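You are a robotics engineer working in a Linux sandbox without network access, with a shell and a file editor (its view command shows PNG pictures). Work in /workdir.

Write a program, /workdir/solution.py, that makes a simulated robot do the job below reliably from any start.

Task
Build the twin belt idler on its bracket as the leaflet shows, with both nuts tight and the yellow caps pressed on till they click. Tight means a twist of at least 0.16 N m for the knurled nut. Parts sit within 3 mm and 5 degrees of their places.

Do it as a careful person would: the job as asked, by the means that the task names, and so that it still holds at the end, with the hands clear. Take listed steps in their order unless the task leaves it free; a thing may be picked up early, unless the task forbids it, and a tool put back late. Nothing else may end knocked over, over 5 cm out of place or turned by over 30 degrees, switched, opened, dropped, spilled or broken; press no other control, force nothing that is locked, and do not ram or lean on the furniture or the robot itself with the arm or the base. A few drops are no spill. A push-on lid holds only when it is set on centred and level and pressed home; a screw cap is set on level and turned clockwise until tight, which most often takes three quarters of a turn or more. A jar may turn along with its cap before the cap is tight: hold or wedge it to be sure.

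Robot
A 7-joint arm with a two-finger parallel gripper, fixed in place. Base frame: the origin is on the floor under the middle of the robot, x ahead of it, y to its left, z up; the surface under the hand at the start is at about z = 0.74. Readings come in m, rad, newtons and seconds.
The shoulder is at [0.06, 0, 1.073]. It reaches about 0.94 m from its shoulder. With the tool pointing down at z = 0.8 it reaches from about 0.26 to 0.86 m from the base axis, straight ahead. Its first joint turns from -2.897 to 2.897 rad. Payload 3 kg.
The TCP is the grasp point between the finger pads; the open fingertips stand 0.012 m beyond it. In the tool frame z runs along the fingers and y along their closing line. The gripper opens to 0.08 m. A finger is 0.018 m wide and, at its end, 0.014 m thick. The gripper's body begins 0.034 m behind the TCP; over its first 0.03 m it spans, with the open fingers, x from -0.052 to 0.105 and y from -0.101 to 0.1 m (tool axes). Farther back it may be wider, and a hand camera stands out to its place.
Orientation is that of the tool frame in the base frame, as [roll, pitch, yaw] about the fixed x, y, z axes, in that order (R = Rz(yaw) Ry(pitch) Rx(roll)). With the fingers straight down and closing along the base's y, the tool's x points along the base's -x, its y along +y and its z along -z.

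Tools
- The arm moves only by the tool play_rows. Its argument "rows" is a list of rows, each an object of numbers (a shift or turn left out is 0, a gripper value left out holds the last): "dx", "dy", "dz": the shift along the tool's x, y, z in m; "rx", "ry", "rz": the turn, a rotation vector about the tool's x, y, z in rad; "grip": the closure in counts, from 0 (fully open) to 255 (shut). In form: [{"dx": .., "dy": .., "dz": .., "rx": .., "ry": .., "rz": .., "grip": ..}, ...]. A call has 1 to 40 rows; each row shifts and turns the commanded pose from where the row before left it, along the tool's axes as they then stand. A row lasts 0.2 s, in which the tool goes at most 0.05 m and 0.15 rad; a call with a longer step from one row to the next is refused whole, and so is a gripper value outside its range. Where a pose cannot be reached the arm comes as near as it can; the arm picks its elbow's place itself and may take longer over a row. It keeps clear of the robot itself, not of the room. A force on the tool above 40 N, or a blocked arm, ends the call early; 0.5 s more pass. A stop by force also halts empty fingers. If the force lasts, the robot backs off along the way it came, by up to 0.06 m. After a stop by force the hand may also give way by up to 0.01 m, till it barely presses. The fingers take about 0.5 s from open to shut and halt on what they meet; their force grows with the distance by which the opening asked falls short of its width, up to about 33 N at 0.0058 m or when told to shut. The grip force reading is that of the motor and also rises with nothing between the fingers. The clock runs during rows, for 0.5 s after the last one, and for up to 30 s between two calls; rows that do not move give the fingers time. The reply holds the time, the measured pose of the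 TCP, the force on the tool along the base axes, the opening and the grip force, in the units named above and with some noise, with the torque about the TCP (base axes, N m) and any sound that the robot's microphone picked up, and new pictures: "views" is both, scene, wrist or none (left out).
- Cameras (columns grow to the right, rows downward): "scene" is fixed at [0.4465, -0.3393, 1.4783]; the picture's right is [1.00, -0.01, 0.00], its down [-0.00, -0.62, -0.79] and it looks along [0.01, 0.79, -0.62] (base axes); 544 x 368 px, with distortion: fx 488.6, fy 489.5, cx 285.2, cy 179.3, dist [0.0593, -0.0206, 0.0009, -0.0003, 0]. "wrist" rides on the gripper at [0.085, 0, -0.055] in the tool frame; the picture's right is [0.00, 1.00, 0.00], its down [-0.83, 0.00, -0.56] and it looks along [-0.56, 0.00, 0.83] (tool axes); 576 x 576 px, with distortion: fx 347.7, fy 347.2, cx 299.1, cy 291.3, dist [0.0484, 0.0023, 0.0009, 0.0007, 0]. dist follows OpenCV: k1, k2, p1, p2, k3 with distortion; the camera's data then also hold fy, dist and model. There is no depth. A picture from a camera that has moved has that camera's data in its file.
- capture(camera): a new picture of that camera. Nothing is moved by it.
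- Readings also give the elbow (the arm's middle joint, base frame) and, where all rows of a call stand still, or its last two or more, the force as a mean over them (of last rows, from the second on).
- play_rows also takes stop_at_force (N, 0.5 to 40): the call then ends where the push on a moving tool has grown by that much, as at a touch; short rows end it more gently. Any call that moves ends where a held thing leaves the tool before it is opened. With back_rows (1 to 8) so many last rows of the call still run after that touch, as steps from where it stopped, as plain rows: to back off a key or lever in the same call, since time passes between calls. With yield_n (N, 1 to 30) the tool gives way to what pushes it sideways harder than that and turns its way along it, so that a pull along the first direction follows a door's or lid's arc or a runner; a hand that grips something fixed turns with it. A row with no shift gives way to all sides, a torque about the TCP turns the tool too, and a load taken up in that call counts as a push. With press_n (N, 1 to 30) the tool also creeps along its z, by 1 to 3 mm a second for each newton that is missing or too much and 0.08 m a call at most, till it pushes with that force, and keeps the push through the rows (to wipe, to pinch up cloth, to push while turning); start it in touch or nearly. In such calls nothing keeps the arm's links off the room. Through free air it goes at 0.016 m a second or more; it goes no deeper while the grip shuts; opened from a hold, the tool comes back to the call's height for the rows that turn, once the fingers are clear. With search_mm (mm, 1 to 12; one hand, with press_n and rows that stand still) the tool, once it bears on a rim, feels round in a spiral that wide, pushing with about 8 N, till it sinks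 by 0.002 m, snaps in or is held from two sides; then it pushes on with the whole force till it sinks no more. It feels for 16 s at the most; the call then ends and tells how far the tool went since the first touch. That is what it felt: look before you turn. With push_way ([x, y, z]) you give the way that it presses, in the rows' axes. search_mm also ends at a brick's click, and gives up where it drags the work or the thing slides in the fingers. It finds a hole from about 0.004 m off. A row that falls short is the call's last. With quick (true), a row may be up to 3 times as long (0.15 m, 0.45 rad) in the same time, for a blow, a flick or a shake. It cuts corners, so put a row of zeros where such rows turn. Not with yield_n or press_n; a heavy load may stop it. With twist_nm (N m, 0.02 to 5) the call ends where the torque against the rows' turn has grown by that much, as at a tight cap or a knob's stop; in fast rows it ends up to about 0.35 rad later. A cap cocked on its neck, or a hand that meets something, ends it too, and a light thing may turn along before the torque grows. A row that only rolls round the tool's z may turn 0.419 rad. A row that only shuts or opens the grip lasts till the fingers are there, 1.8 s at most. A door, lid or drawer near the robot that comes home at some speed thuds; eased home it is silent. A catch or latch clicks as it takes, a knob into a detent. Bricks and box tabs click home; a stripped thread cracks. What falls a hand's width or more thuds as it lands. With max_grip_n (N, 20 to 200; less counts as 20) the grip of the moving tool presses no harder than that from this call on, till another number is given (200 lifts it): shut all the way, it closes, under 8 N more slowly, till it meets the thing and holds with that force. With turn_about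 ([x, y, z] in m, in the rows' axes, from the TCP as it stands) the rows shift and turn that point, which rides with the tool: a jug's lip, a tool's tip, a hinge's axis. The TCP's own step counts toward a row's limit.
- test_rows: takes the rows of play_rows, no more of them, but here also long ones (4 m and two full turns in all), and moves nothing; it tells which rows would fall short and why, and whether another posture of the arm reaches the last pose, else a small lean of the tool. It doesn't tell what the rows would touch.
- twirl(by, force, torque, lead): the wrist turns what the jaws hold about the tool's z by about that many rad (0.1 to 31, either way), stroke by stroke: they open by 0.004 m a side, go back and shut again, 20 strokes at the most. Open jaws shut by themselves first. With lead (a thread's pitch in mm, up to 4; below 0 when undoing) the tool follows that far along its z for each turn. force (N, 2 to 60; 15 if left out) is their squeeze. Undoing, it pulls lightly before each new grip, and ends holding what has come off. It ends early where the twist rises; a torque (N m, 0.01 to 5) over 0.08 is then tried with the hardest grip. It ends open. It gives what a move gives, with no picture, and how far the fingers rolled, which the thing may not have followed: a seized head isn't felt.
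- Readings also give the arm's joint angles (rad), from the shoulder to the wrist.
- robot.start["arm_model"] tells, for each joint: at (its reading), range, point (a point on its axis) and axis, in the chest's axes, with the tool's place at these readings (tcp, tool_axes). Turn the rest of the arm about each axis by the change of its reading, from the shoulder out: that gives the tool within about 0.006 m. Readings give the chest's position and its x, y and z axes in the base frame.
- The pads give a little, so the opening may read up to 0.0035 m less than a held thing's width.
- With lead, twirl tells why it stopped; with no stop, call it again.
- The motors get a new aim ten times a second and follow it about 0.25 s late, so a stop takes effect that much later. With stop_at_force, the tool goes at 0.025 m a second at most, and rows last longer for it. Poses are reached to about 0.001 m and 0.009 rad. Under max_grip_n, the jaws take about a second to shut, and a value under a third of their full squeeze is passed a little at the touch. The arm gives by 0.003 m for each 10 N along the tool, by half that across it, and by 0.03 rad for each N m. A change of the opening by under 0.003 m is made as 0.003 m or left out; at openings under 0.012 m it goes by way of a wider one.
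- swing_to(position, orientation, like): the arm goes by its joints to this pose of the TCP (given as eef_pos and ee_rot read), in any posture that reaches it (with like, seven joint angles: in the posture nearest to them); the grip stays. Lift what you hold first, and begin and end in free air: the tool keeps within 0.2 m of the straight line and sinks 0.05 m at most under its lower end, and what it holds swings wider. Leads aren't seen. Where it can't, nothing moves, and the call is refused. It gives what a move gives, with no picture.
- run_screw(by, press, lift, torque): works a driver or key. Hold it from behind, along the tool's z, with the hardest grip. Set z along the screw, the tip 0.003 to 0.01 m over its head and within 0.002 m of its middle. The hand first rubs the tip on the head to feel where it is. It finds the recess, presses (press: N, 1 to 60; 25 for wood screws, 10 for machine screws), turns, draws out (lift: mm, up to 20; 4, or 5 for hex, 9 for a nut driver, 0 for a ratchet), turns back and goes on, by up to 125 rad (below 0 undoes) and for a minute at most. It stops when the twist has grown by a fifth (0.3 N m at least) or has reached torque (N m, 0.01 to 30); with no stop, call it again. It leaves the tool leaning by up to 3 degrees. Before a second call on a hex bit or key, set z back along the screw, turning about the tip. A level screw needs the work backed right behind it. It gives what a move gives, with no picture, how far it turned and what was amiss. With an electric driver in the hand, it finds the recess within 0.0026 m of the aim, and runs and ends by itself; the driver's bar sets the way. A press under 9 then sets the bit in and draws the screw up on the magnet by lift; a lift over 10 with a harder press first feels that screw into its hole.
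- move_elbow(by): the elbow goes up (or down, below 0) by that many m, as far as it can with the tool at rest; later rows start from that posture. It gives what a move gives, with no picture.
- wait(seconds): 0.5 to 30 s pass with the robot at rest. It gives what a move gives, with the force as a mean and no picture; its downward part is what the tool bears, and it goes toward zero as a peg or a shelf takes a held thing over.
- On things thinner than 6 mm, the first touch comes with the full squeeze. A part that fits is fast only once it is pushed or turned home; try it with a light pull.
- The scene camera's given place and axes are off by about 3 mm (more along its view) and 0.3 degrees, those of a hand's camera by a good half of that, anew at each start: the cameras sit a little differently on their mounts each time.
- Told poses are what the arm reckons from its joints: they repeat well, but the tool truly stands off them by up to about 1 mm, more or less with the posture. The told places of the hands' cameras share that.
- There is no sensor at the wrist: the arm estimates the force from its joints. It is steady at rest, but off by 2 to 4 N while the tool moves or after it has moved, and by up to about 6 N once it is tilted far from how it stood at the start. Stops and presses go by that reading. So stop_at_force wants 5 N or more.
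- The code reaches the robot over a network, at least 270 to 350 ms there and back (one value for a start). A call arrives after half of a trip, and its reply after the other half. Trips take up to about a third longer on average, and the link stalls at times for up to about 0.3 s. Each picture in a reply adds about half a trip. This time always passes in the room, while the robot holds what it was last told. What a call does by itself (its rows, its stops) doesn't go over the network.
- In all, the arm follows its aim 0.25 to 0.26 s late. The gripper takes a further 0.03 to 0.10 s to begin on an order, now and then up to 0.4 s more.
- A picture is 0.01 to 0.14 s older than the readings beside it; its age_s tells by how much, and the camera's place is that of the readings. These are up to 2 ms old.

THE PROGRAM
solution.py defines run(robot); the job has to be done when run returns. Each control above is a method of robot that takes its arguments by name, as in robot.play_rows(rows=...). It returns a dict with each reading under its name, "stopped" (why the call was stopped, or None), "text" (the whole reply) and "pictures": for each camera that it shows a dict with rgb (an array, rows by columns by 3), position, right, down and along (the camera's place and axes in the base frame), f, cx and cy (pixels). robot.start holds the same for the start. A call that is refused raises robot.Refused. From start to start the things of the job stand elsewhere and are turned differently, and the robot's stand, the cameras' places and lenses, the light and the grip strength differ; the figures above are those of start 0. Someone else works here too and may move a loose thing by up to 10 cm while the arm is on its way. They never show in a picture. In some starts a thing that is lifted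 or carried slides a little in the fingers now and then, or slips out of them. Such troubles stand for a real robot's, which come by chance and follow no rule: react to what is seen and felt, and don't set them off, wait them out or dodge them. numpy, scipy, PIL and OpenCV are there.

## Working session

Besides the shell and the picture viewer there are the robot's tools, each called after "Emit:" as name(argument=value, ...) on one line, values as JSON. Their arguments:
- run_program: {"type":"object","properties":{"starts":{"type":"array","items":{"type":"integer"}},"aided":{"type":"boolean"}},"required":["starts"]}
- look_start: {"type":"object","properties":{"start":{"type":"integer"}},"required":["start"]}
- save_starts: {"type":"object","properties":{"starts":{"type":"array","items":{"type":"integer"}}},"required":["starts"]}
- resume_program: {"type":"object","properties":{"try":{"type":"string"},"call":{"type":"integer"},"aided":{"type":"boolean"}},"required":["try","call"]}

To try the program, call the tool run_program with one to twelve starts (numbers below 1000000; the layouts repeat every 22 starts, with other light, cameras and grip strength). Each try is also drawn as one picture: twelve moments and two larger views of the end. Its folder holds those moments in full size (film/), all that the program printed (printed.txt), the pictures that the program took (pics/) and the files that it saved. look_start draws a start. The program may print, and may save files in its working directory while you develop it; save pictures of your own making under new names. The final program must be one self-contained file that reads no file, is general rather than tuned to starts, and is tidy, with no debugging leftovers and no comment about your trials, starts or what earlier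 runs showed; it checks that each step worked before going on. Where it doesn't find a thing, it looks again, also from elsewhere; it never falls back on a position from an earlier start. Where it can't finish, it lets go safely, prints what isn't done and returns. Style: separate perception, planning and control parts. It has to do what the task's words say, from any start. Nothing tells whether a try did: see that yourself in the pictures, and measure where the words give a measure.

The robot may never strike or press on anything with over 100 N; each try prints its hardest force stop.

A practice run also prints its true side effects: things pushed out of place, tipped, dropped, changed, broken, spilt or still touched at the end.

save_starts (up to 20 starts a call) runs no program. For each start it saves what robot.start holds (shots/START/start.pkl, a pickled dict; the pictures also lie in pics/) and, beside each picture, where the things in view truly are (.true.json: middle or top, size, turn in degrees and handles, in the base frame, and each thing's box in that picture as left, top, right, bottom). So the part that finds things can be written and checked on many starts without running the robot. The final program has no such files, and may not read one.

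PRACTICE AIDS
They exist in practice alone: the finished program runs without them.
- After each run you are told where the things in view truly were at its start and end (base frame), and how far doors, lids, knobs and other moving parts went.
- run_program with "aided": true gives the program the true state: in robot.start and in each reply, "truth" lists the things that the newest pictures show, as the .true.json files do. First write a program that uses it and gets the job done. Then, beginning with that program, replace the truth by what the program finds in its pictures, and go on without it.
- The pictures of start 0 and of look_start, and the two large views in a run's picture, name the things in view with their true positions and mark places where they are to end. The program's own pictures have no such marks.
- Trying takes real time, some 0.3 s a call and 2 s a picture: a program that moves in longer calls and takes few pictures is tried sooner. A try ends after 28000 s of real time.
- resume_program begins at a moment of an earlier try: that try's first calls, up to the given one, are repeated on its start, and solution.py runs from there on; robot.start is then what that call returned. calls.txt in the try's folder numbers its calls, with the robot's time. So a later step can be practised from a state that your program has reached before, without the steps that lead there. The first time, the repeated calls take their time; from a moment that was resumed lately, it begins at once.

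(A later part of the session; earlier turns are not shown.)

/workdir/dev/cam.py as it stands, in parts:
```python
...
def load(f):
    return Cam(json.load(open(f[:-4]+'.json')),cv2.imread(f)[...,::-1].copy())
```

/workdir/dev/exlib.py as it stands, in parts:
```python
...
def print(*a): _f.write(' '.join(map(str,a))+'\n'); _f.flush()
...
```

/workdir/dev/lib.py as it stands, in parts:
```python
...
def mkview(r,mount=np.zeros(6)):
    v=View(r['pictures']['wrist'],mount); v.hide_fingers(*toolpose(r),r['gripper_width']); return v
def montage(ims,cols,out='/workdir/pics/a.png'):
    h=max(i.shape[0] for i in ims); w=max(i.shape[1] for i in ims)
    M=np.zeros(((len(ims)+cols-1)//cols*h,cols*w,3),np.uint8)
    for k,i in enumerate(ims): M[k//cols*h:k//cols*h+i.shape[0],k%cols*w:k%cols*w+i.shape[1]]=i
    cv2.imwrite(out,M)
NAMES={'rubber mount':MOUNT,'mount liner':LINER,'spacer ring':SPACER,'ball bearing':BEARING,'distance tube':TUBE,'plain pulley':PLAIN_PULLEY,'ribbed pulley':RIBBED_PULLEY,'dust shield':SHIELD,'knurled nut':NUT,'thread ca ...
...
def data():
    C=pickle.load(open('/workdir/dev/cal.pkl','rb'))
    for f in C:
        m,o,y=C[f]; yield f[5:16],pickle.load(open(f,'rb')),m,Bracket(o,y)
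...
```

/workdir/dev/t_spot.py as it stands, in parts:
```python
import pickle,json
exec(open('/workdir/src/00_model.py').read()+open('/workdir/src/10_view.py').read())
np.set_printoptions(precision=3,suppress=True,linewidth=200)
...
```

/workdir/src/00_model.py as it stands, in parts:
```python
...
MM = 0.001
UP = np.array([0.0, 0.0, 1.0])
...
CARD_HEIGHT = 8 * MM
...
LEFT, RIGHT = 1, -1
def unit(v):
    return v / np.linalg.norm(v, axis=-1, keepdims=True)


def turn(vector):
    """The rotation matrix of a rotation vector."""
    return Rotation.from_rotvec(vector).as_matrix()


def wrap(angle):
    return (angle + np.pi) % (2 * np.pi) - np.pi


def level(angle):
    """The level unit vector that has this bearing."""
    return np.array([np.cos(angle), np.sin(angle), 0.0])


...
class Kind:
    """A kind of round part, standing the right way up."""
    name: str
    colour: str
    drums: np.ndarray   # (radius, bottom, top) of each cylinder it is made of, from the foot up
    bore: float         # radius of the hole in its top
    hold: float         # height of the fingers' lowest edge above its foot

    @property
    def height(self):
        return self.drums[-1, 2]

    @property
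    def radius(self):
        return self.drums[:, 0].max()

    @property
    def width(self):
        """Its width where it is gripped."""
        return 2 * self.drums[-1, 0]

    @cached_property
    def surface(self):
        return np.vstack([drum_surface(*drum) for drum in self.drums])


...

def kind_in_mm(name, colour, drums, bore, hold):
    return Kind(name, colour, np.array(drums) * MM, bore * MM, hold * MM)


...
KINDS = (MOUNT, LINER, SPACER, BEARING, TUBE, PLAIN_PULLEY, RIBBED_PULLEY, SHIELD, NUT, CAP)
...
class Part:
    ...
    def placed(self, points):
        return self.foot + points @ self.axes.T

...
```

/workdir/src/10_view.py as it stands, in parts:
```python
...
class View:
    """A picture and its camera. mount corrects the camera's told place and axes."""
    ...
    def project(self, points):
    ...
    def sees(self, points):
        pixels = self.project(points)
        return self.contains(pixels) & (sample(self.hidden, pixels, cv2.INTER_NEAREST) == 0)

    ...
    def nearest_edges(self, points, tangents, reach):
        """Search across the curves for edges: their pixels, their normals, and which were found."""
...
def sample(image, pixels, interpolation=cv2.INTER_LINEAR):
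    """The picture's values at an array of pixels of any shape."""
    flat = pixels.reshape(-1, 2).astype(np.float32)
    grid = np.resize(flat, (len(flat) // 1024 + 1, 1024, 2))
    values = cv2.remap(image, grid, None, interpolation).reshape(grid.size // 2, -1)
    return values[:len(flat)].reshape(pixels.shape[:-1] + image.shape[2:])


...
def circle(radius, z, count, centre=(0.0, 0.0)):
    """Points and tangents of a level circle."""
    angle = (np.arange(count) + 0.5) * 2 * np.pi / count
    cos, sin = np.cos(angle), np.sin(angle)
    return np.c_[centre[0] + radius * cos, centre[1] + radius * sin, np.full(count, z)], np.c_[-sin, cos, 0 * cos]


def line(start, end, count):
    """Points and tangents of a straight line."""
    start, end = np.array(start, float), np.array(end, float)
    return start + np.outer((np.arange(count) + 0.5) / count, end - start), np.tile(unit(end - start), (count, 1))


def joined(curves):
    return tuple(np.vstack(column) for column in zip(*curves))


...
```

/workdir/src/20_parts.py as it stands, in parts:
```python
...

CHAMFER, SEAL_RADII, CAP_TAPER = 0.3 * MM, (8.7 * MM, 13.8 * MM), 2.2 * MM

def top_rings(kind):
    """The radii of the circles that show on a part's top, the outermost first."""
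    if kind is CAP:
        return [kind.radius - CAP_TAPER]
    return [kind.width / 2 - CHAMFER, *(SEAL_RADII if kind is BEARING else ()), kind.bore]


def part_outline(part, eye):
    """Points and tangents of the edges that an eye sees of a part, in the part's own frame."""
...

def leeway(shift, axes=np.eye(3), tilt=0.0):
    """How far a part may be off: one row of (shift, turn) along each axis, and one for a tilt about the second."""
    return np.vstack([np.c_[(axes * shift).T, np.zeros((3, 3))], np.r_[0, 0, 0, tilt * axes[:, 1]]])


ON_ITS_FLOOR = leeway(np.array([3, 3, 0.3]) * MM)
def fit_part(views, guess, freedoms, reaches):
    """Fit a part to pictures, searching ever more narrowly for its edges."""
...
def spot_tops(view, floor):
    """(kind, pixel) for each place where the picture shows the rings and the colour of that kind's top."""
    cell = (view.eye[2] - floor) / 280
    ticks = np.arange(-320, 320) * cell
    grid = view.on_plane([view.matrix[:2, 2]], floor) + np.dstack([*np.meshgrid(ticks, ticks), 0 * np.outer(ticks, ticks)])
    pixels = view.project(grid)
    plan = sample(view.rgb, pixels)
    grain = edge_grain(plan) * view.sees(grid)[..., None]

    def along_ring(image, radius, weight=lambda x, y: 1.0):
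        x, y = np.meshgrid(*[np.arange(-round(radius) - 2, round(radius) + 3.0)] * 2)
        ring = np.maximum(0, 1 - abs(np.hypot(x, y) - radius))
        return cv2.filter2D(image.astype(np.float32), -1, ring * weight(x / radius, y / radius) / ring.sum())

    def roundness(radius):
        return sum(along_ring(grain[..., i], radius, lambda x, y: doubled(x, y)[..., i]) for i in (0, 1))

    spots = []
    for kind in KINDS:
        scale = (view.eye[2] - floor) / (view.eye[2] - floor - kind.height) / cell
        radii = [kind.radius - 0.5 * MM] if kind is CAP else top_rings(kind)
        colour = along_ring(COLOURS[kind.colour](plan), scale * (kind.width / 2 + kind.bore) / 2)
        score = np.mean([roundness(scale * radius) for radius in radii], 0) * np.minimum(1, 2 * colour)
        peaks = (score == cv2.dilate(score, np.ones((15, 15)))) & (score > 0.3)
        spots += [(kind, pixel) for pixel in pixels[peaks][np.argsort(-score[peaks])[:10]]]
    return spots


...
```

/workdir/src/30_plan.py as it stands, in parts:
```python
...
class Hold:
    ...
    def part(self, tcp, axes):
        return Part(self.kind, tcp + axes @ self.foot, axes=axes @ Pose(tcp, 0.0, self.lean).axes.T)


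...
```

View /workdir/pics/a.png

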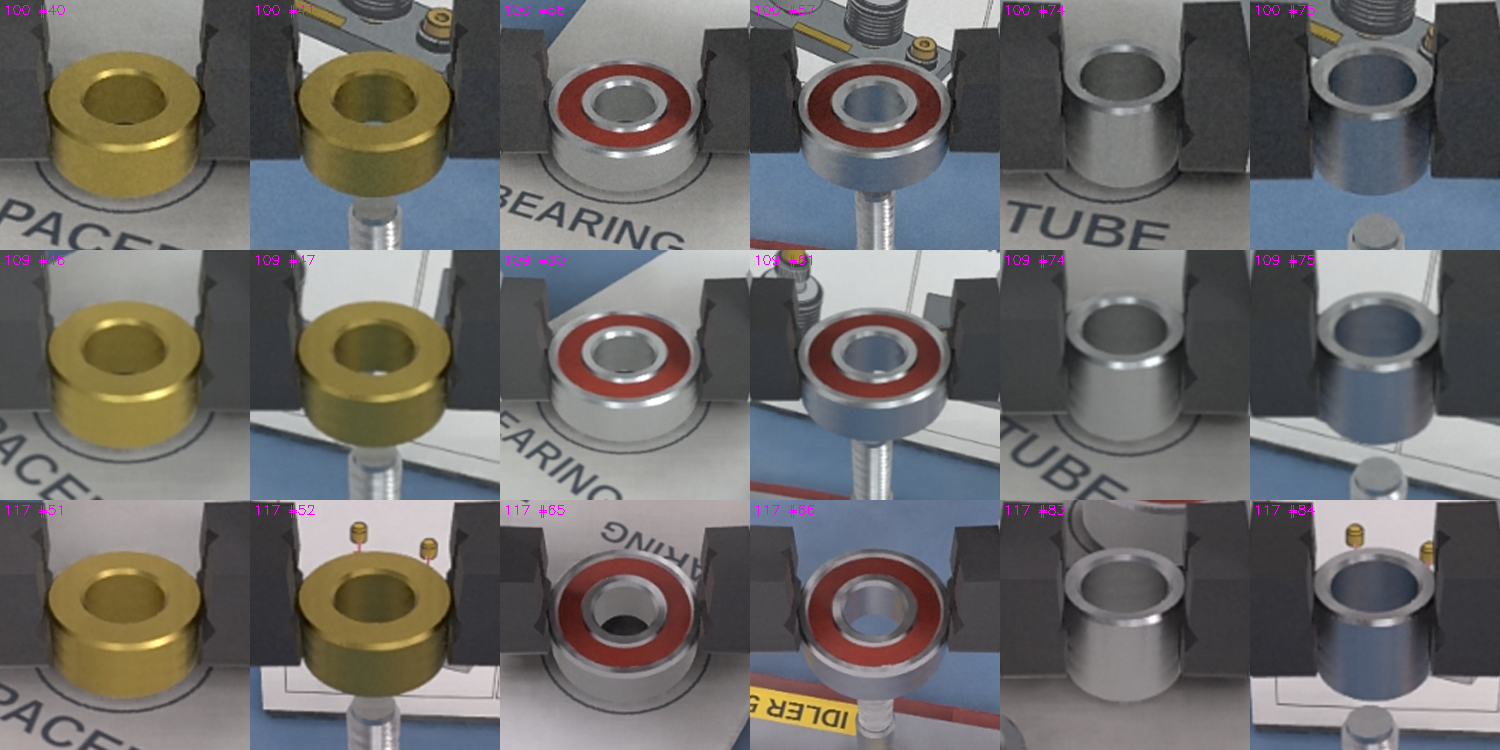

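```bash
cd /workdir && cat > dev/rz.py <<'E'
from lib import *
# accumulate edge evidence in the (r,z) half plane, for the far and near halves
out={}
S=[]
for name,L,m,b in data():
    z=b.table_z+CARD_HEIGHT
    for i,r in enumerate(L):
        if r.get('tags',{}).get('kind')!='hover': continue
        t=r['tags']['thing']; k=NAMES[t['name']]; V=[mkview(r,m),mkview(L[i+1],m)]
        g=Part(k,np.r_[t['centre'][:2],z]); p=fit_part(V,g,ON_ITS_FLOOR,(4,3,2))
        if p.score<.3: continue
        S.append((name,k.name,V,p.foot,g.foot))
pickle.dump([(n,k,[(v.rgb,v.matrix,v.distortion,v.eye,v.axes,v.hidden) for v in V],f,g) for n,k,V,f,g in S],open('dev/pairs.pkl','wb'))
from collections import Counter
print(Counter(s[1] for s in S))
E
python3 dev/rz.py; ls -la dev/pairs.pkl; python3 - <<'E'
import pickle
for n in ('005','008','009','010','011'):
    try:
        L=pickle.load(open('/workdir/runs/%s_start8/log.pkl'%n,'rb')); print(n,len(L),sum('wrist' in r.get('pictures',{}) for r in L))
    except Exception as e: print(n,e)
E
```

```text
Counter({'spacer': 15, 'tube': 15, 'shield': 15, 'plain pulley': 15, 'ribbed pulley': 15, 'liner': 15, 'rubber mount': 15, 'bearing': 14, 'nut': 1, 'cap': 1})
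-rw-r--r-- 1 agent agent 1043888297 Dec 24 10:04 dev/pairs.pkl
005 58 28
008 59 39
009 71 12
010 1 0
011 41 19
```

```bash
cd /workdir && cat > dev/rz2.py <<'E'
from lib import *
P=pickle.load(open('dev/pairs.pkl','rb'))
def mk(t):
    v=View.__new__(View); v.rgb,v.matrix,v.distortion,v.eye,v.axes,v.hidden=t; return v
ims=[]
for kn in sys.argv[1].split(','):
  k=[k for k in KINDS if k.name==kn][0]
  for j in (0,1):
    acc=0;acg=0;n=0
    for name,kk,V,f,g in P:
        if kk!=kn: continue
        v=mk(V[j]); c=f+k.height/2*UP; w=unit(c-v.eye); u=unit(np.cross(w,UP)); d=np.cross(w,u)
        H=max(k.radius,k.height*.55)*1.35
        t=np.linspace(-H,H,440); G=c+t[None,:,None]*u+t[:,None,None]*d
        px=v.project(G); acc=acc+sample(v.rgb,px,cv2.INTER_CUBIC); n+=1
        tone=np.sqrt(v.rgb); dx,dy=(cv2.Scharr(tone,cv2.CV_32F,*o)/32 for o in ((1,0),(0,1)))
        acg=acg+sample(np.sqrt((dx*dx+dy*dy).sum(2)),px,cv2.INTER_CUBIC)
    im=(255*np.clip(acc/n/230,0,1)**.7).astype(np.uint8)[...,::-1].copy()
    gi=cv2.cvtColor((255*np.clip(acg/n/np.percentile(acg/n,99),0,1)).astype(np.uint8),cv2.COLOR_GRAY2BGR)
    p=Part(k,f); pts=p.placed(part_outline(p,v.eye)[0]); q=v.eye+(pts-v.eye)*(((c-v.eye)@w)/((pts-v.eye)@w))[:,None]
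    for a in q: cv2.circle(gi,(int(((a-c)@u+H)/2/H*439*4),int(((a-c)@d+H)/2/H*439*4)),6,(0,0,255),-1,cv2.LINE_AA,2)
    ims+=[im,gi]
montage(ims,4)
E
python3 dev/rz2.py spacer,bearing,tube,shield
```

```text
(no output)
```

View /workdir/pics/a.png

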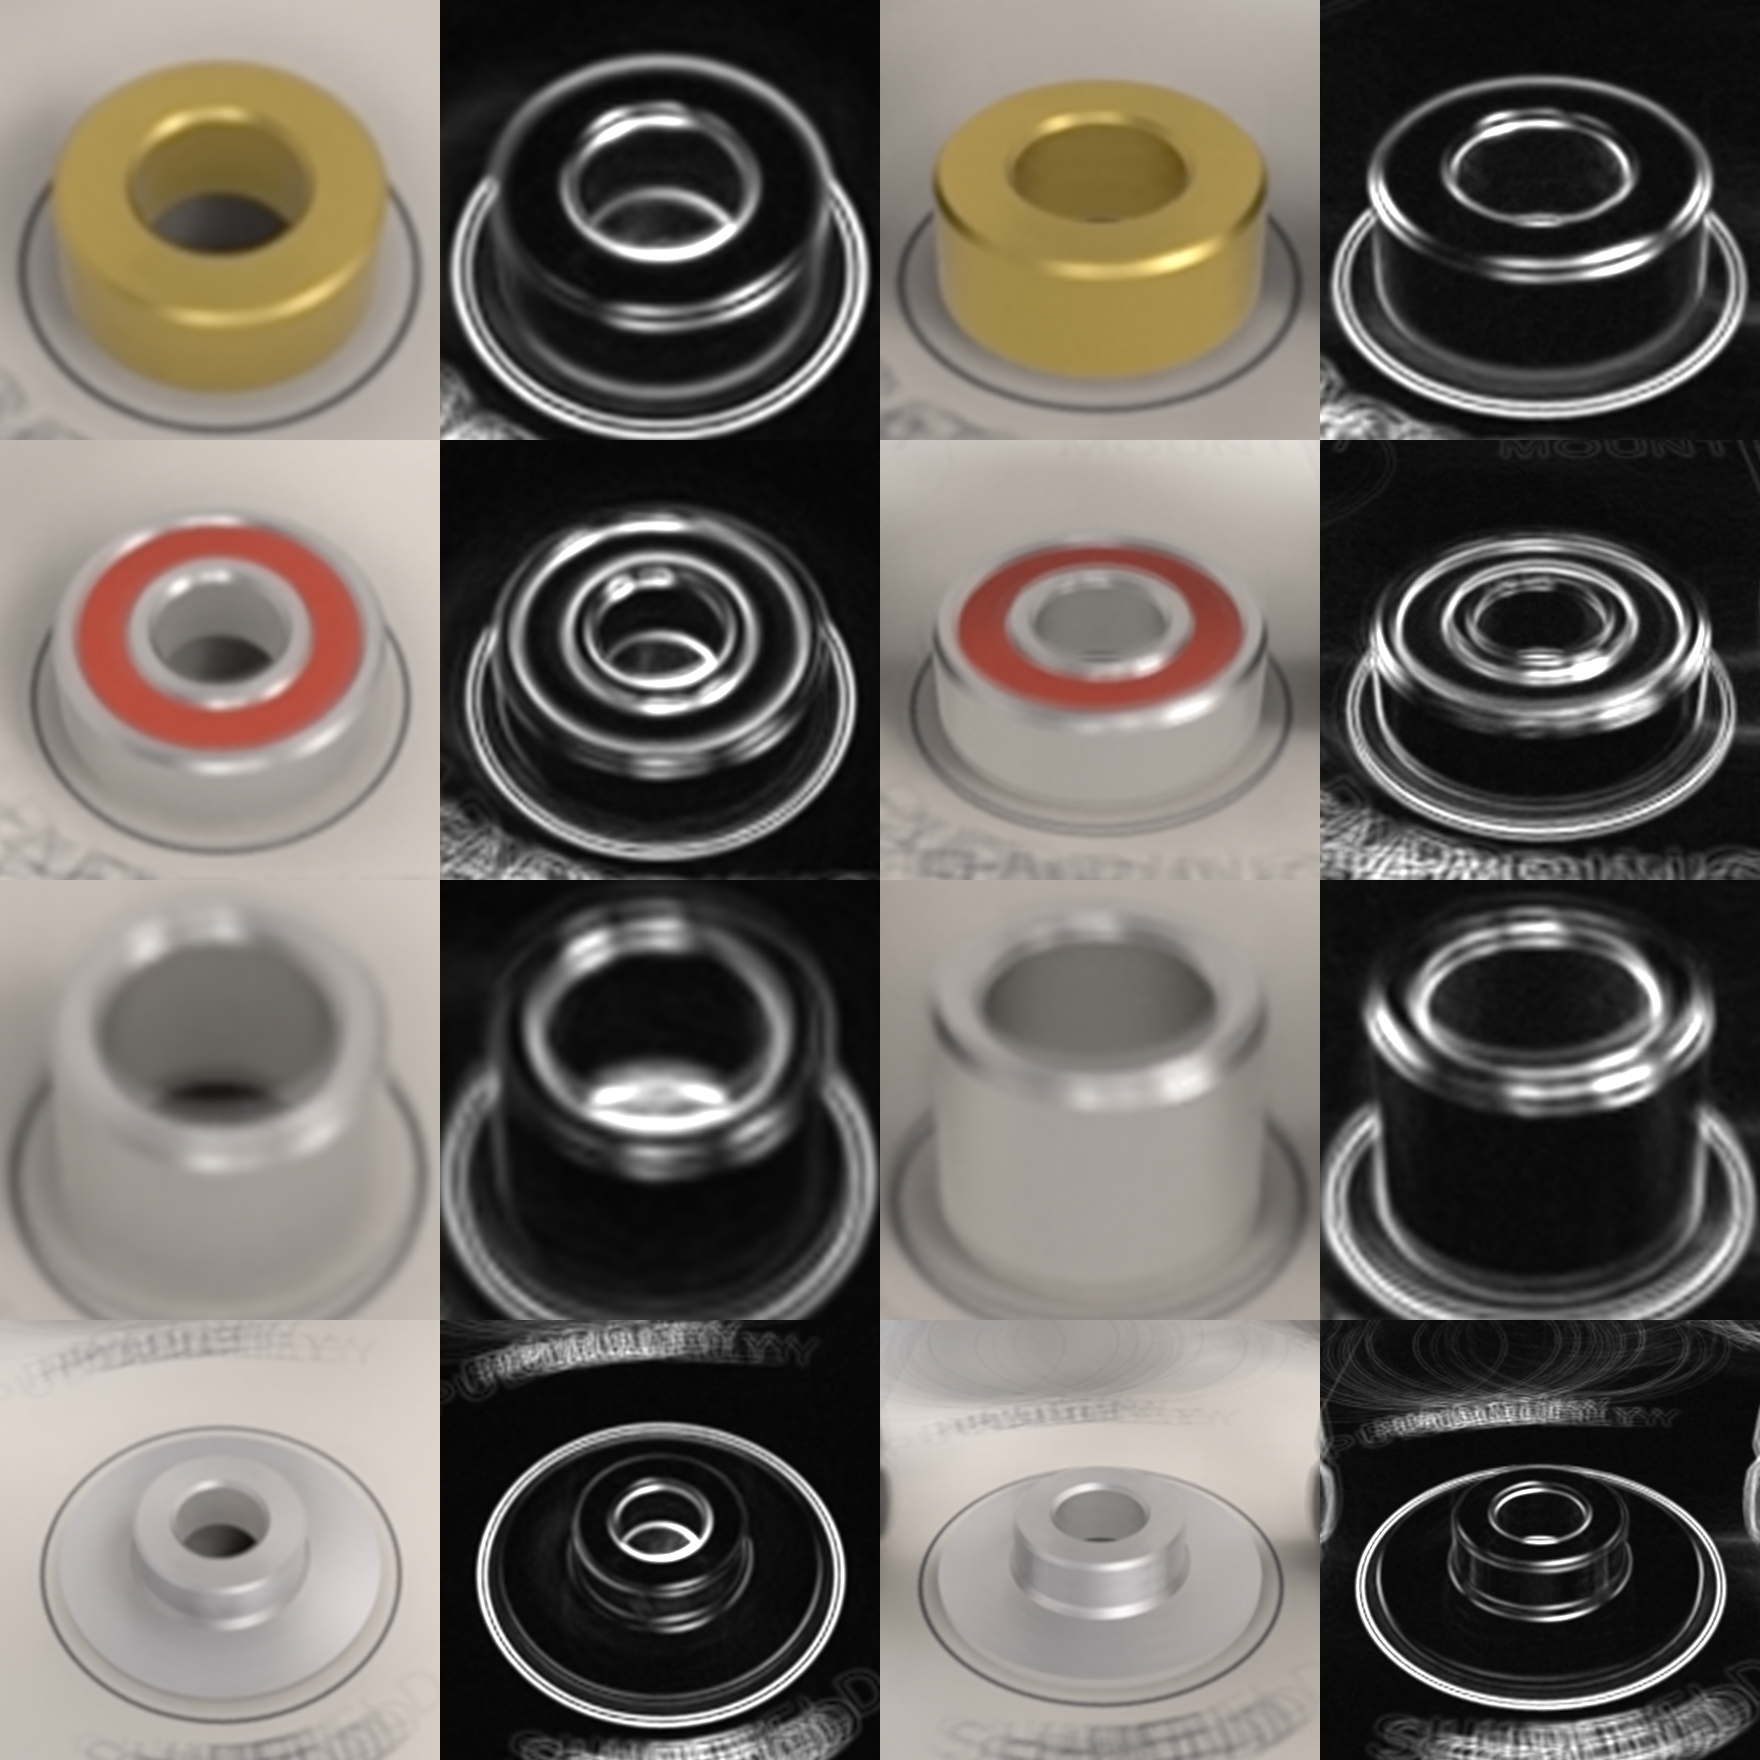

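```bash
cd /workdir && sed -i 's/^    for a in q: cv2.circle.*/    for a in q: cv2.circle(gi,(int(((a-c)@u+H)\/2\/H*439),int(((a-c)@d+H)\/2\/H*439)),2,(0,0,255),-1)/' dev/rz2.py && sed -i 's/p=Part(k,f); pts/p=Part(k,c-k.height\/2*UP); pts/' dev/rz2.py && sed -i 's/440/360/; s/439/359/g' dev/rz2.py && python3 dev/rz2.py 'rubber mount,liner,plain pulley,ribbed pulley,nut,cap'
```

```text
(no output)
```

View /workdir/pics/a.png

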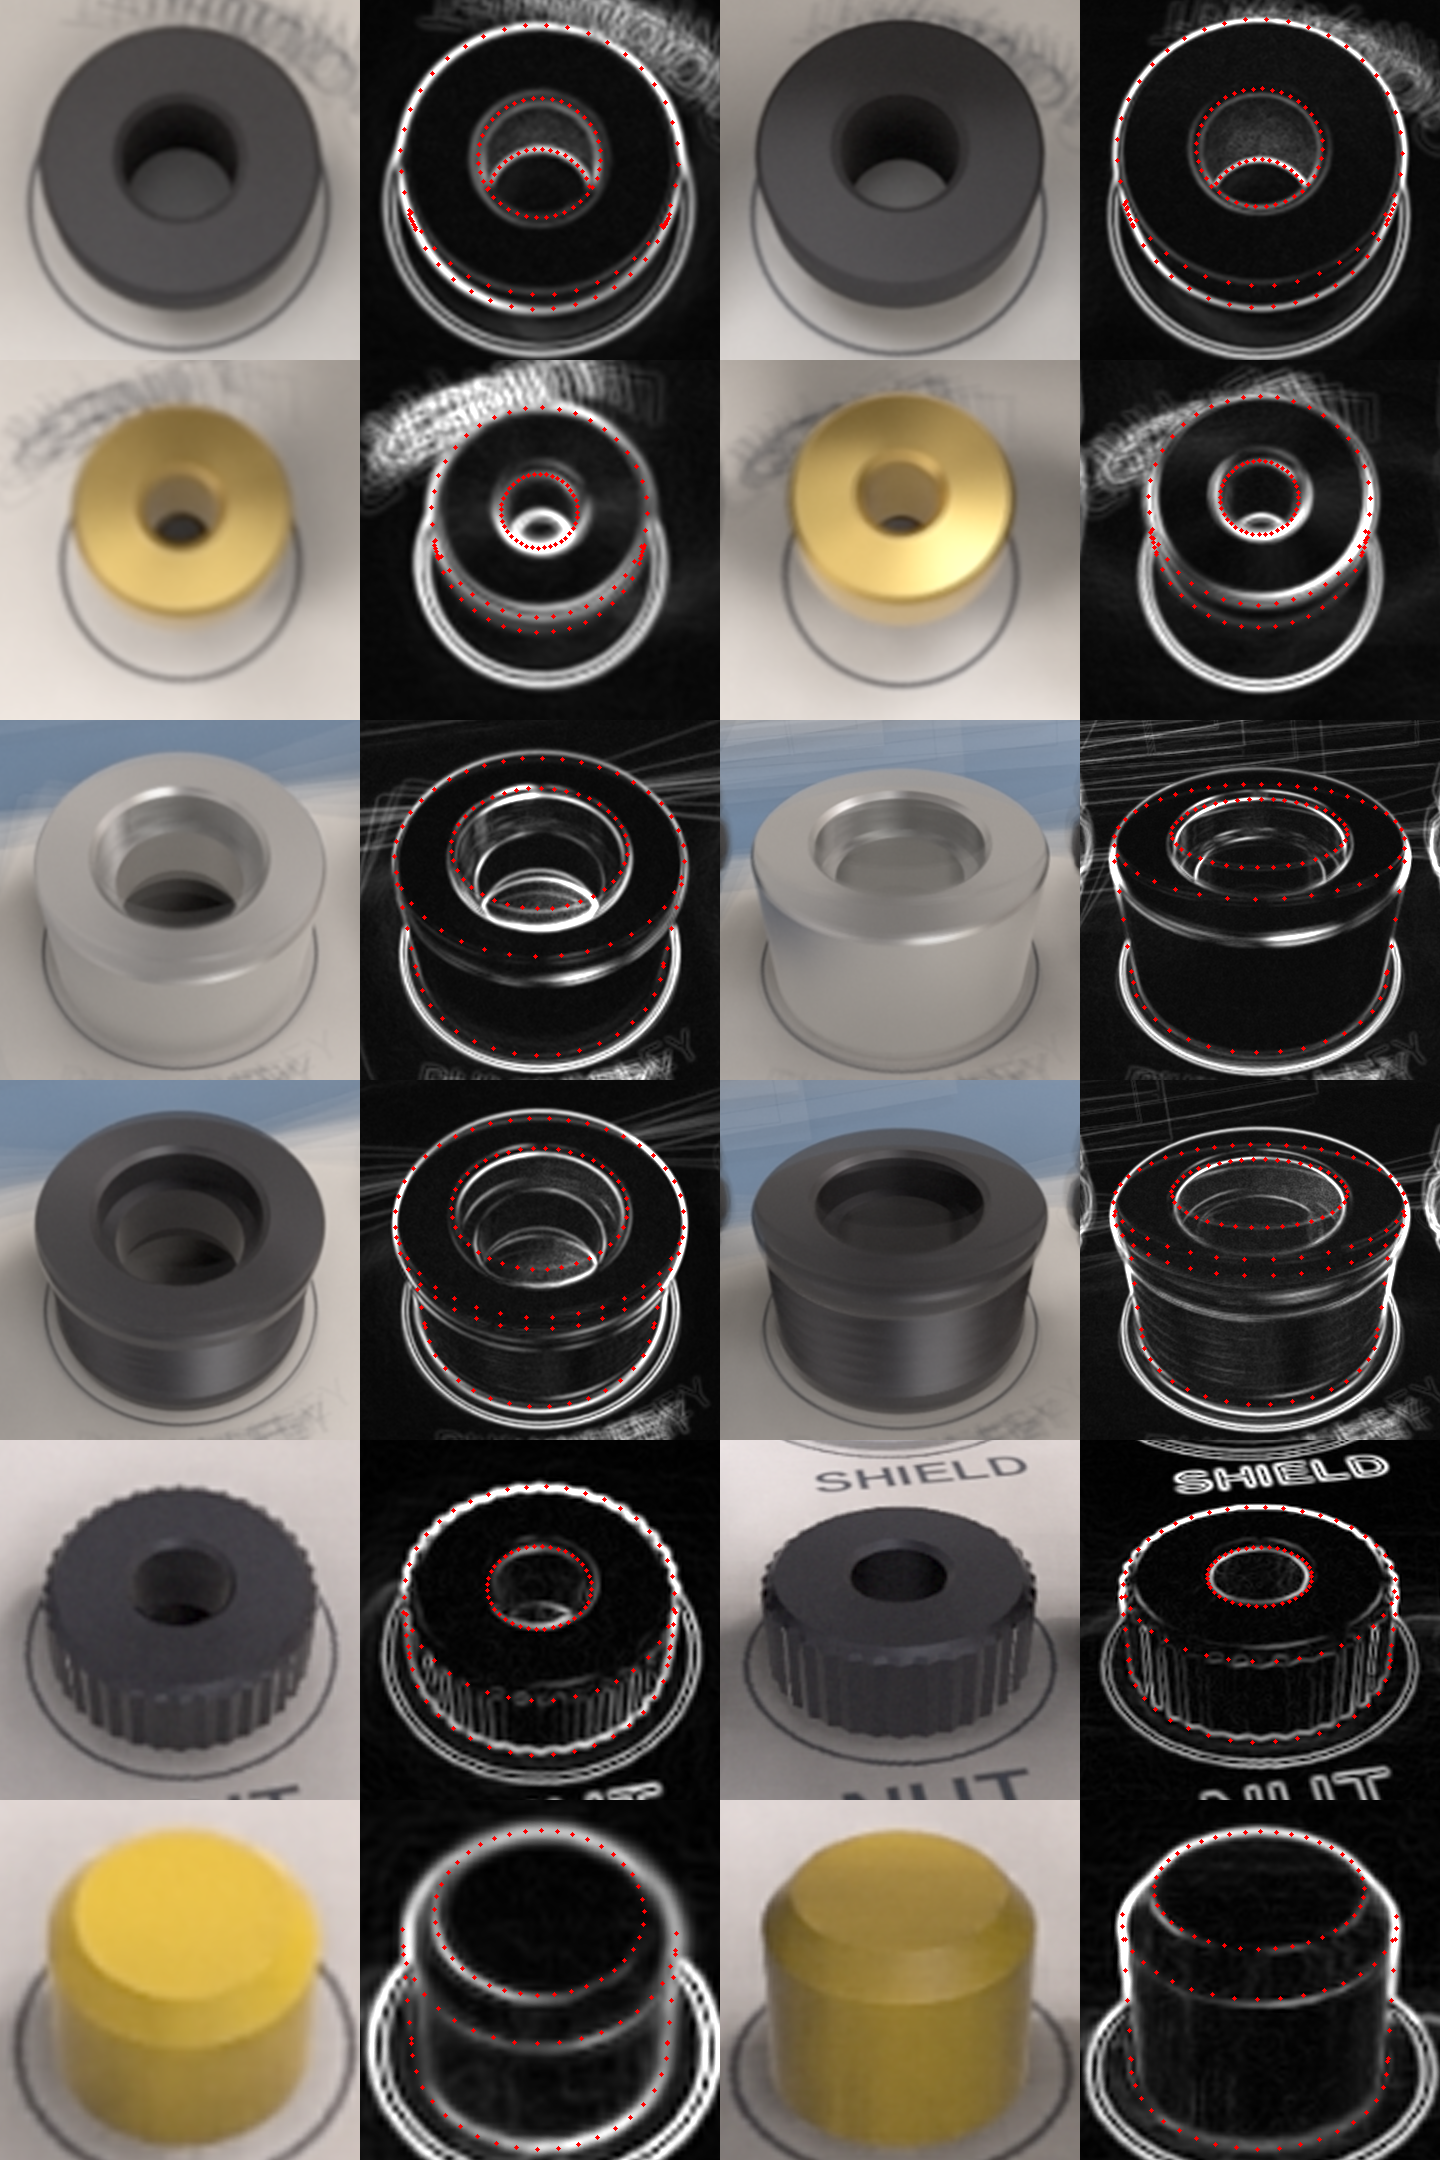

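```bash
cd /workdir && python3 - <<'E'
import re
p='src/00_model.py'; s=open(p).read()
s=s.replace('''    bore: float         # radius of the hole in its top
''','''    rims: np.ndarray    # (radius, height) of each circle that shows on its top, the outermost first
    bore: float         # radius of the hole in its top
''')
a=s.index('def kind_in_mm'); b=s.index('KINDS = ')
s=s[:a]+'''def kind_in_mm(name, colour, drums, rims, bore, hold):
    return Kind(name, colour, np.array(drums) * MM, np.array(rims) * MM, bore * MM, hold * MM)


MOUNT = kind_in_mm("rubber mount", "black", [(9.3, 0, 12), (15, 12, 21)], [(14.7, 21), (7.1, 21)], 6.2, 10)
LINER = kind_in_mm("liner", "yellow", [(5.5, 0, 18), (11, 18, 26)], [(10.8, 25.7), (3.5, 25)], 3.5, 15)
SPACER = kind_in_mm("spacer", "yellow", [(12, 0, 10)], [(11.9, 9.5), (6.3, 9.4)], 6.3, 2.5)
BEARING = kind_in_mm("bearing", "red", [(16, 0, 10)], [(15.9, 9.5), (13.8, 9.7), (8.7, 9.7), (6.3, 9.4)], 6.3, 2.5)
TUBE = kind_in_mm("tube", "steel", [(9, 0, 14)], [(8.9, 13.5), (6.3, 13.4)], 6.3, 4)
PLAIN_PULLEY = kind_in_mm("plain pulley", "steel", [(28, 0, 32)], [(27.9, 31.5), (16.4, 31)], 16.4, 21)
RIBBED_PULLEY = kind_in_mm("ribbed pulley", "black", [(26, 0, 29), (28, 29, 32)], [(27.9, 31.5), (16.4, 31)], 16.4, 21)
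SHIELD = kind_in_mm("shield", "steel", [(23, 0, 2), (12, 2.7, 10)], [(11.9, 9.5), (6.3, 9.4)], 6.3, 4.5)
NUT = kind_in_mm("nut", "black", [(15, 1.2, 12)], [(14.8, 11.2), (5.3, 11)], 5.3, 3)
CAP = kind_in_mm("cap", "yellow", [(9, 0, 15)], [(9, 12.8), (6.8, 15)], 0, 5)
'''+s[b:]
open(p,'w').write(s)

p='src/20_parts.py'; s=open(p).read()
a=s.index('CHAMFER, SEAL_RADII'); b=s.index('def leeway')
s=s[:a]+'''CHAMFER = 0.5 * MM


def part_outline(part, eye):
    """Points and tangents of the edges that an eye sees of a part, in the part's own frame."""
    kind, eye = part.kind, (eye - part.foot) @ part.axes
    brim = kind.rims[:, 1].min()
    curves = [circle(radius, z, 40) for radius, z in [*kind.rims, (kind.bore, CHAMFER)] if radius]
    distance, towards = np.hypot(*eye[:2]), np.arctan2(eye[1], eye[0])
    for radius, bottom, top in kind.drums:
        if top - bottom > 2.5 * MM:
            curves.append(circle(radius, bottom + CHAMFER, 40))
        if top < kind.height:
            curves.append(circle(radius, top, 40))
        if distance > radius and top - bottom > 5 * MM:
            for side in (LEFT, RIGHT):
                flank = radius * level(towards + side * np.arccos(radius / distance))
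                curves.append(line(flank + bottom * UP, flank + min(top, brim) * UP, 5))
    points, tangents = joined(curves)
    x, y, z = (points + np.arange(1, 60, 1.5)[:, None, None] * MM * unit(eye - points)).T
    off_axis = np.hypot(x, y)
    walls = [(kind.bore + 0.1 * MM, radius, bottom, min(top, brim)) for radius, bottom, top in kind.drums]
    covered = np.any([(off_axis >= inner) & (off_axis < outer - 0.2 * MM) & (z > bottom) & (z < top)
                      for inner, outer, bottom, top in walls + [(0.0, *drum) for drum in part.among]], (0, 2))
    return points[~covered] * [1 + 0.6 * part.squash, 1 - part.squash, 1], tangents[~covered]


'''+s[b:]
s=s.replace('''        radii = [kind.radius - 0.5 * MM] if kind is CAP else top_rings(kind)
''','''        radii = [kind.radius - CHAMFER] if kind is CAP else kind.rims[:, 0]
''')
open(p,'w').write(s)
E
cat > dev/tune.py <<'E'
from lib import *
from multiprocessing import Pool
P=pickle.load(open('dev/pairs.pkl','rb'))
def mk(t):
    v=View.__new__(View); v.rgb,v.matrix,v.distortion,v.eye,v.axes,v.hidden=t; return v
def one(kn):
    k=[k for k in KINDS if k.name==kn][0]; S=[]; R={}
    for name,kk,V,f,g in P:
        if kk!=kn: continue
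        V=[mk(v) for v in V]; p=fit_part(V,Part(k,f),leeway(np.array([3,3,.01])*MM),(3,2,2))
        fl=leeway(np.array([3,3,.01])*MM); a=fit_part(V[:1],p,fl,(2,2)); d=fit_part(V[1:],p,fl,(2,2)); fr=fit_part(V[1:],p,leeway(np.array([3,3,3])*MM),(2,2,2))
        e=V[1].eye-p.foot; B=turn(np.arctan2(e[1],e[0])*UP)
        S.append([a.score,d.score,*((d.foot-a.foot)@B*1e3)[:2],*((fr.foot-a.foot)@B*1e3)[[0,2]],*((p.foot-f)@B*1e3)[:1]])
        for j,v in enumerate(V):
            pts,tg=part_outline(p,v.eye); seen=v.sees(p.placed(pts)); pts,tg=pts[seen],tg[seen]
            px,n,ok=v.nearest_edges(p.placed(pts),tg,3); rr=np.hypot(pts[:,0],pts[:,1]); rad=np.c_[pts[:,:2]/rr[:,None],0*rr]
            p0=v.project(p.placed(pts)); Jr=((v.project(p.placed(pts+rad*MM))-p0)*n).sum(1); Jz=((v.project(p.placed(pts+UP*MM))-p0)*n).sum(1); res=((px-p0)*n).sum(1)
            ang=np.abs(wrap(np.arctan2(pts[:,1],pts[:,0])-np.arctan2(e[1],e[0])))
            for i in np.nonzero(ok)[0]:
                key=(round(rr[i]*1e3,1),round(pts[i,2]*1e3,1) if abs(tg[i,2])<.5 else -1)
                R.setdefault(key,[]).append((j,int(ang[i]>np.pi/3)+int(ang[i]>2*np.pi/3),res[i]/Jr[i],res[i],Jr[i],Jz[i]))
    o='%14s %d min %s mean %s sd %s\n'%(kn,len(S),np.min(S,0)[:2],np.mean(S,0),np.std(S,0)[2:])
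    for key,A in R.items():
        A=np.array(A); o+='     (%4.1f,%4.1f) '%key
        for j in (0,1):
            for sct in range(3):
                q=A[(A[:,0]==j)&(A[:,1]==sct),2]
                o+=('%5.2f~%.2f '%(np.median(q),np.subtract(*np.percentile(q,[80,20]))/2) if len(q)>3 else '     -     ')
            o+='| '
        x=least_squares(lambda x:np.r_[A[:,3]-A[:,4:]@x,x],[0,0],loss='cauchy',f_scale=.5).x
        o+=' dr,dz %s\n'%x
    return o
with Pool(4) as p: print('near side far (hover | down), in mm of radius\n'+''.join(p.map(one,[k.name for k in KINDS])))
E
nproc; free -g | head -2; python3 dev/tune.py
```

```text
2
               total        used        free      shared  buff/cache   available
Mem:               3           0           2           0           1           3
near side far (hover | down), in mm of radius
  rubber mount 15 min [0.85 0.74] mean [ 0.87  0.78  0.02 -0.03  0.15  0.34  0.05] sd [0.2  0.18 0.28 0.29 0.03]
     (14.7,21.0) -0.24~0.60  0.22~0.15  0.04~0.13 | -0.35~0.40  0.20~0.09  0.02~0.06 |  dr,dz [ 0.21 -0.4 ]
     ( 7.1,21.0)  0.12~0.11 -0.04~0.38  0.05~0.14 |  0.03~0.07  0.07~0.08  0.14~0.12 |  dr,dz [0.06 0.07]
     ( 6.2, 0.5)      -     -0.08~0.21 -0.04~0.14 |      -     -0.02~0.08 -0.01~0.06 |  dr,dz [-0.05  0.12]
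     (15.0,12.5)  0.03~0.11  0.04~0.12      -     |  0.05~0.08 -0.01~0.08      -     |  dr,dz [-0.   -0.39]
     (15.0,-1.0)      -      0.01~0.11      -     |      -     -0.03~0.06      -     |  dr,dz [-0.02  0.  ]
         liner 15 min [0.66 0.71] mean [ 0.77  0.75  0.02 -0.02  0.15  0.44 -0.18] sd [0.16 0.1  0.28 0.96 0.08]
     (10.8,25.7)  0.04~0.40  0.13~0.28  0.05~0.23 | -0.00~0.29 -0.13~0.18  0.01~0.21 |  dr,dz [ 0.01 -0.06]
     ( 3.5,25.0)  0.50~0.19  0.44~0.42  0.26~0.18 |  0.51~0.12  0.16~0.28  0.38~0.13 |  dr,dz [ 0.41 -0.26]
     ( 3.5, 0.5)      -          -      0.53~1.10 |      -          -          -     |  dr,dz [0.78 0.22]
     (11.0,18.5) -0.46~0.45 -0.19~0.31      -     | -0.02~0.11 -0.10~0.27      -     |  dr,dz [-0.15 -0.49]
     (11.0,-1.0)      -     -0.15~0.28      -     |      -     -0.09~0.35      -     |  dr,dz [-0.12  0.  ]
        spacer 15 min [0.79 0.8 ] mean [ 0.84  0.83 -0.28 -0.03  0.31  0.46  0.19] sd [0.19 0.13 0.4  0.19 0.08]
     (11.9, 9.5)  0.25~0.09  0.15~0.16 -0.02~0.13 |  0.11~0.11  0.10~0.08  0.45~0.17 |  dr,dz [0.15 0.04]
     ( 6.3, 9.4)  0.02~0.13  0.36~0.25 -0.12~0.16 | -0.35~0.15  0.00~0.10  0.09~0.06 |  dr,dz [-0.04  0.1 ]
     ( 6.3, 0.5)      -     -0.16~0.09 -0.14~0.13 |      -          -      0.26~0.49 |  dr,dz [-0.39  0.4 ]
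     (12.0, 0.5)  0.03~0.07 -0.04~0.12      -     | -0.12~0.11  0.06~0.11      -     |  dr,dz [0.08 0.21]
     (12.0,-1.0)      -     -0.08~0.15      -     |      -      0.10~0.09      -     |  dr,dz [0.04 0.  ]
       bearing 14 min [0.56 0.51] mean [ 0.77  0.75 -0.19  0.02 -0.14  0.07 -0.11] sd [0.15 0.15 0.31 0.2  0.32]
     (15.9, 9.5)  0.15~0.07  0.09~0.23 -0.05~0.59 | -0.01~0.25  0.01~0.23 -0.20~0.54 |  dr,dz [ 0.06 -0.09]
     (13.8, 9.7) -0.04~0.11  0.02~0.22 -0.32~0.15 | -0.19~0.42 -0.16~0.18 -0.26~0.34 |  dr,dz [-0.14 -0.11]
     ( 8.7, 9.7)  0.41~0.09  0.04~0.13  0.28~0.13 |  0.20~0.29  0.17~0.30  0.53~0.30 |  dr,dz [0.27 0.05]
     ( 6.3, 9.4) -0.03~0.18  0.46~0.33 -0.08~0.08 | -0.17~0.50  0.08~0.19  0.07~0.31 |  dr,dz [-0.01  0.04]
     ( 6.3, 0.5)      -      0.05~0.10  0.08~0.09 |      -          -      0.00~0.42 |  dr,dz [0.05 0.01]
     (16.0, 0.5) -0.04~0.24  0.04~0.15      -     | -0.22~0.21  0.04~0.13      -     |  dr,dz [0.08 0.38]
     (16.0,-1.0)      -     -0.01~0.14      -     |      -      0.08~0.11      -     |  dr,dz [0.05 0.  ]
          tube 15 min [0.43 0.41] mean [ 0.65  0.66 -0.37 -0.08  0.13  0.42 -0.14] sd [0.2  0.15 0.3  0.32 0.55]
     ( 8.9,13.5)  0.19~0.49  0.13~0.35  0.06~0.18 |  0.02~0.23  0.04~0.21  0.25~0.63 |  dr,dz [0.1  0.03]
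     ( 6.3,13.4)  0.06~0.19  0.20~0.22 -0.06~0.47 | -0.27~0.41 -0.01~0.12  0.13~0.31 |  dr,dz [-0.01  0.1 ]
     ( 6.3, 0.5)      -          -     -0.21~0.25 |      -          -          -     |  dr,dz [-0.05 -0.23]
     ( 9.0, 0.5)  0.14~0.27  0.06~0.19      -     | -0.13~0.12  0.04~0.11      -     |  dr,dz [0.09 0.23]
     ( 9.0,-1.0)      -      0.04~0.18      -     |      -      0.03~0.16      -     |  dr,dz [ 0.03 -0.  ]
  plain pulley 15 min [0.62 0.71] mean [ 0.7   0.77 -0.1   0.04 -0.3  -0.21  0.15] sd [0.19 0.16 0.28 0.2  0.31]
     (27.9,31.5)  0.06~0.11  0.07~0.16  0.07~0.17 |  0.08~0.11  0.05~0.16  0.58~0.30 |  dr,dz [0.1  0.09]
     (16.4,31.0)  0.12~0.26 -0.11~0.53 -0.34~0.14 | -0.09~0.26 -0.16~0.16 -0.31~0.21 |  dr,dz [-0.13 -0.15]
     (16.4, 0.5)      -          -      0.50~0.24 |      -          -          -     |  dr,dz [-0.62  1.66]
     (28.0, 0.5) -0.07~0.30  0.03~0.13      -     | -0.32~0.15 -0.01~0.13      -     |  dr,dz [0.03 0.66]
     (28.0,-1.0)      -      0.02~0.20      -     |      -     -0.04~0.15      -     |  dr,dz [-0.02 -0.  ]
 ribbed pulley 15 min [0.63 0.66] mean [ 0.71  0.71 -0.13  0.02 -0.25 -0.14 -0.19] sd [0.24 0.14 0.26 0.12 0.12]
     (27.9,31.5) -0.11~0.09 -0.05~0.08  0.06~0.16 | -0.01~0.11 -0.04~0.10  0.51~0.23 |  dr,dz [-0.04  0.16]
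     (16.4,31.0) -0.21~0.39 -0.25~0.15 -0.22~0.11 | -0.30~0.19 -0.26~0.10 -0.38~0.13 |  dr,dz [-0.27 -0.02]
     (16.4, 0.5)      -          -      0.79~0.32 |      -          -          -     |  dr,dz [-0.65  2.08]
     (26.0, 0.5)  0.13~0.51 -0.05~0.36      -     |  0.33~0.43  0.18~0.42      -     |  dr,dz [0.23 0.18]
     (26.0,-1.0)      -     -0.46~0.63      -     |      -      0.25~0.39      -     |  dr,dz [0.18 0.  ]
     (28.0,29.5)  0.24~0.12 -0.08~0.24      -     |  0.46~0.24 -0.17~0.18      -     |  dr,dz [-0.07 -0.76]
        shield 15 min [0.61 0.54] mean [ 0.69  0.61 -0.02 -0.05  0.15  0.15  0.19] sd [0.12 0.12 0.23 0.11 0.04]
     (11.9, 9.5)  0.06~0.10 -0.15~0.22  0.02~0.16 |  0.02~0.08  0.09~0.18  0.50~0.23 |  dr,dz [0.07 0.09]
     ( 6.3, 9.4) -0.05~0.12  0.35~0.36 -0.13~0.09 | -0.26~0.14 -0.00~0.21 -0.07~0.04 |  dr,dz [-0.1   0.02]
     ( 6.3, 0.5)      -     -0.06~0.10 -0.01~0.09 |      -          -     -0.17~0.47 |  dr,dz [ 0.06 -0.13]
     (23.0, 2.0) -0.03~0.07 -0.07~0.39  0.81~0.21 |  0.14~0.19 -0.04~0.22  0.46~0.42 |  dr,dz [0.09 0.16]
     (12.0, 3.2) -0.02~0.08  0.01~0.19      -     | -0.04~0.11  0.02~0.14      -     |  dr,dz [0.02 0.06]
     (12.0,-1.0)      -     -0.27~0.25      -     |      -     -0.00~0.13      -     |  dr,dz [-0.07  0.  ]
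           nut 1 min [0.74 0.7 ] mean [ 0.74  0.7  -0.09 -0.1   0.79  0.93 -0.66] sd [0. 0. 0. 0. 0.]
     (14.8,11.2)  0.18~0.07  0.10~0.16 -0.09~0.06 |  0.05~0.12  0.20~0.17  0.62~0.21 |  dr,dz [0.15 0.14]
     ( 5.3,11.0) -0.04~0.18  0.06~0.39  0.34~0.09 | -0.87~0.23  0.00~0.26  0.88~0.14 |  dr,dz [-0.04  0.64]
     ( 5.3, 0.5)      -          -      0.47~0.12 |      -          -          -     |  dr,dz [0.29 0.24]
     (15.0, 1.7)  0.13~0.03  0.10~0.06      -     |  0.06~0.15  0.06~0.04      -     |  dr,dz [0.09 0.  ]
     (15.0,-1.0)      -      0.13~0.08      -     |      -      0.05~0.04      -     |  dr,dz [0.08 0.  ]
           cap 1 min [0.87 0.79] mean [ 0.87  0.79 -0.01 -0.15  0.23  0.21  0.13] sd [0. 0. 0. 0. 0.]
     ( 9.0,12.8)  0.14~0.07 -0.15~0.21 -0.31~0.12 |  0.33~0.04 -0.08~0.20  0.16~0.67 |  dr,dz [-0.01 -0.28]
     ( 6.8,15.0)  0.07~0.08  0.02~0.14  0.28~0.07 |  0.05~0.08  0.21~0.11  0.30~0.07 |  dr,dz [0.15 0.1 ]
     ( 9.0, 0.5) -0.19~0.08 -0.06~0.26      -     | -0.12~0.05 -0.06~0.29      -     |  dr,dz [-0.06  0.11]
     ( 9.0,-1.0)      -     -0.05~0.06      -     |      -     -0.06~0.11      -     |  dr,dz [-0.05  0.  ]
```

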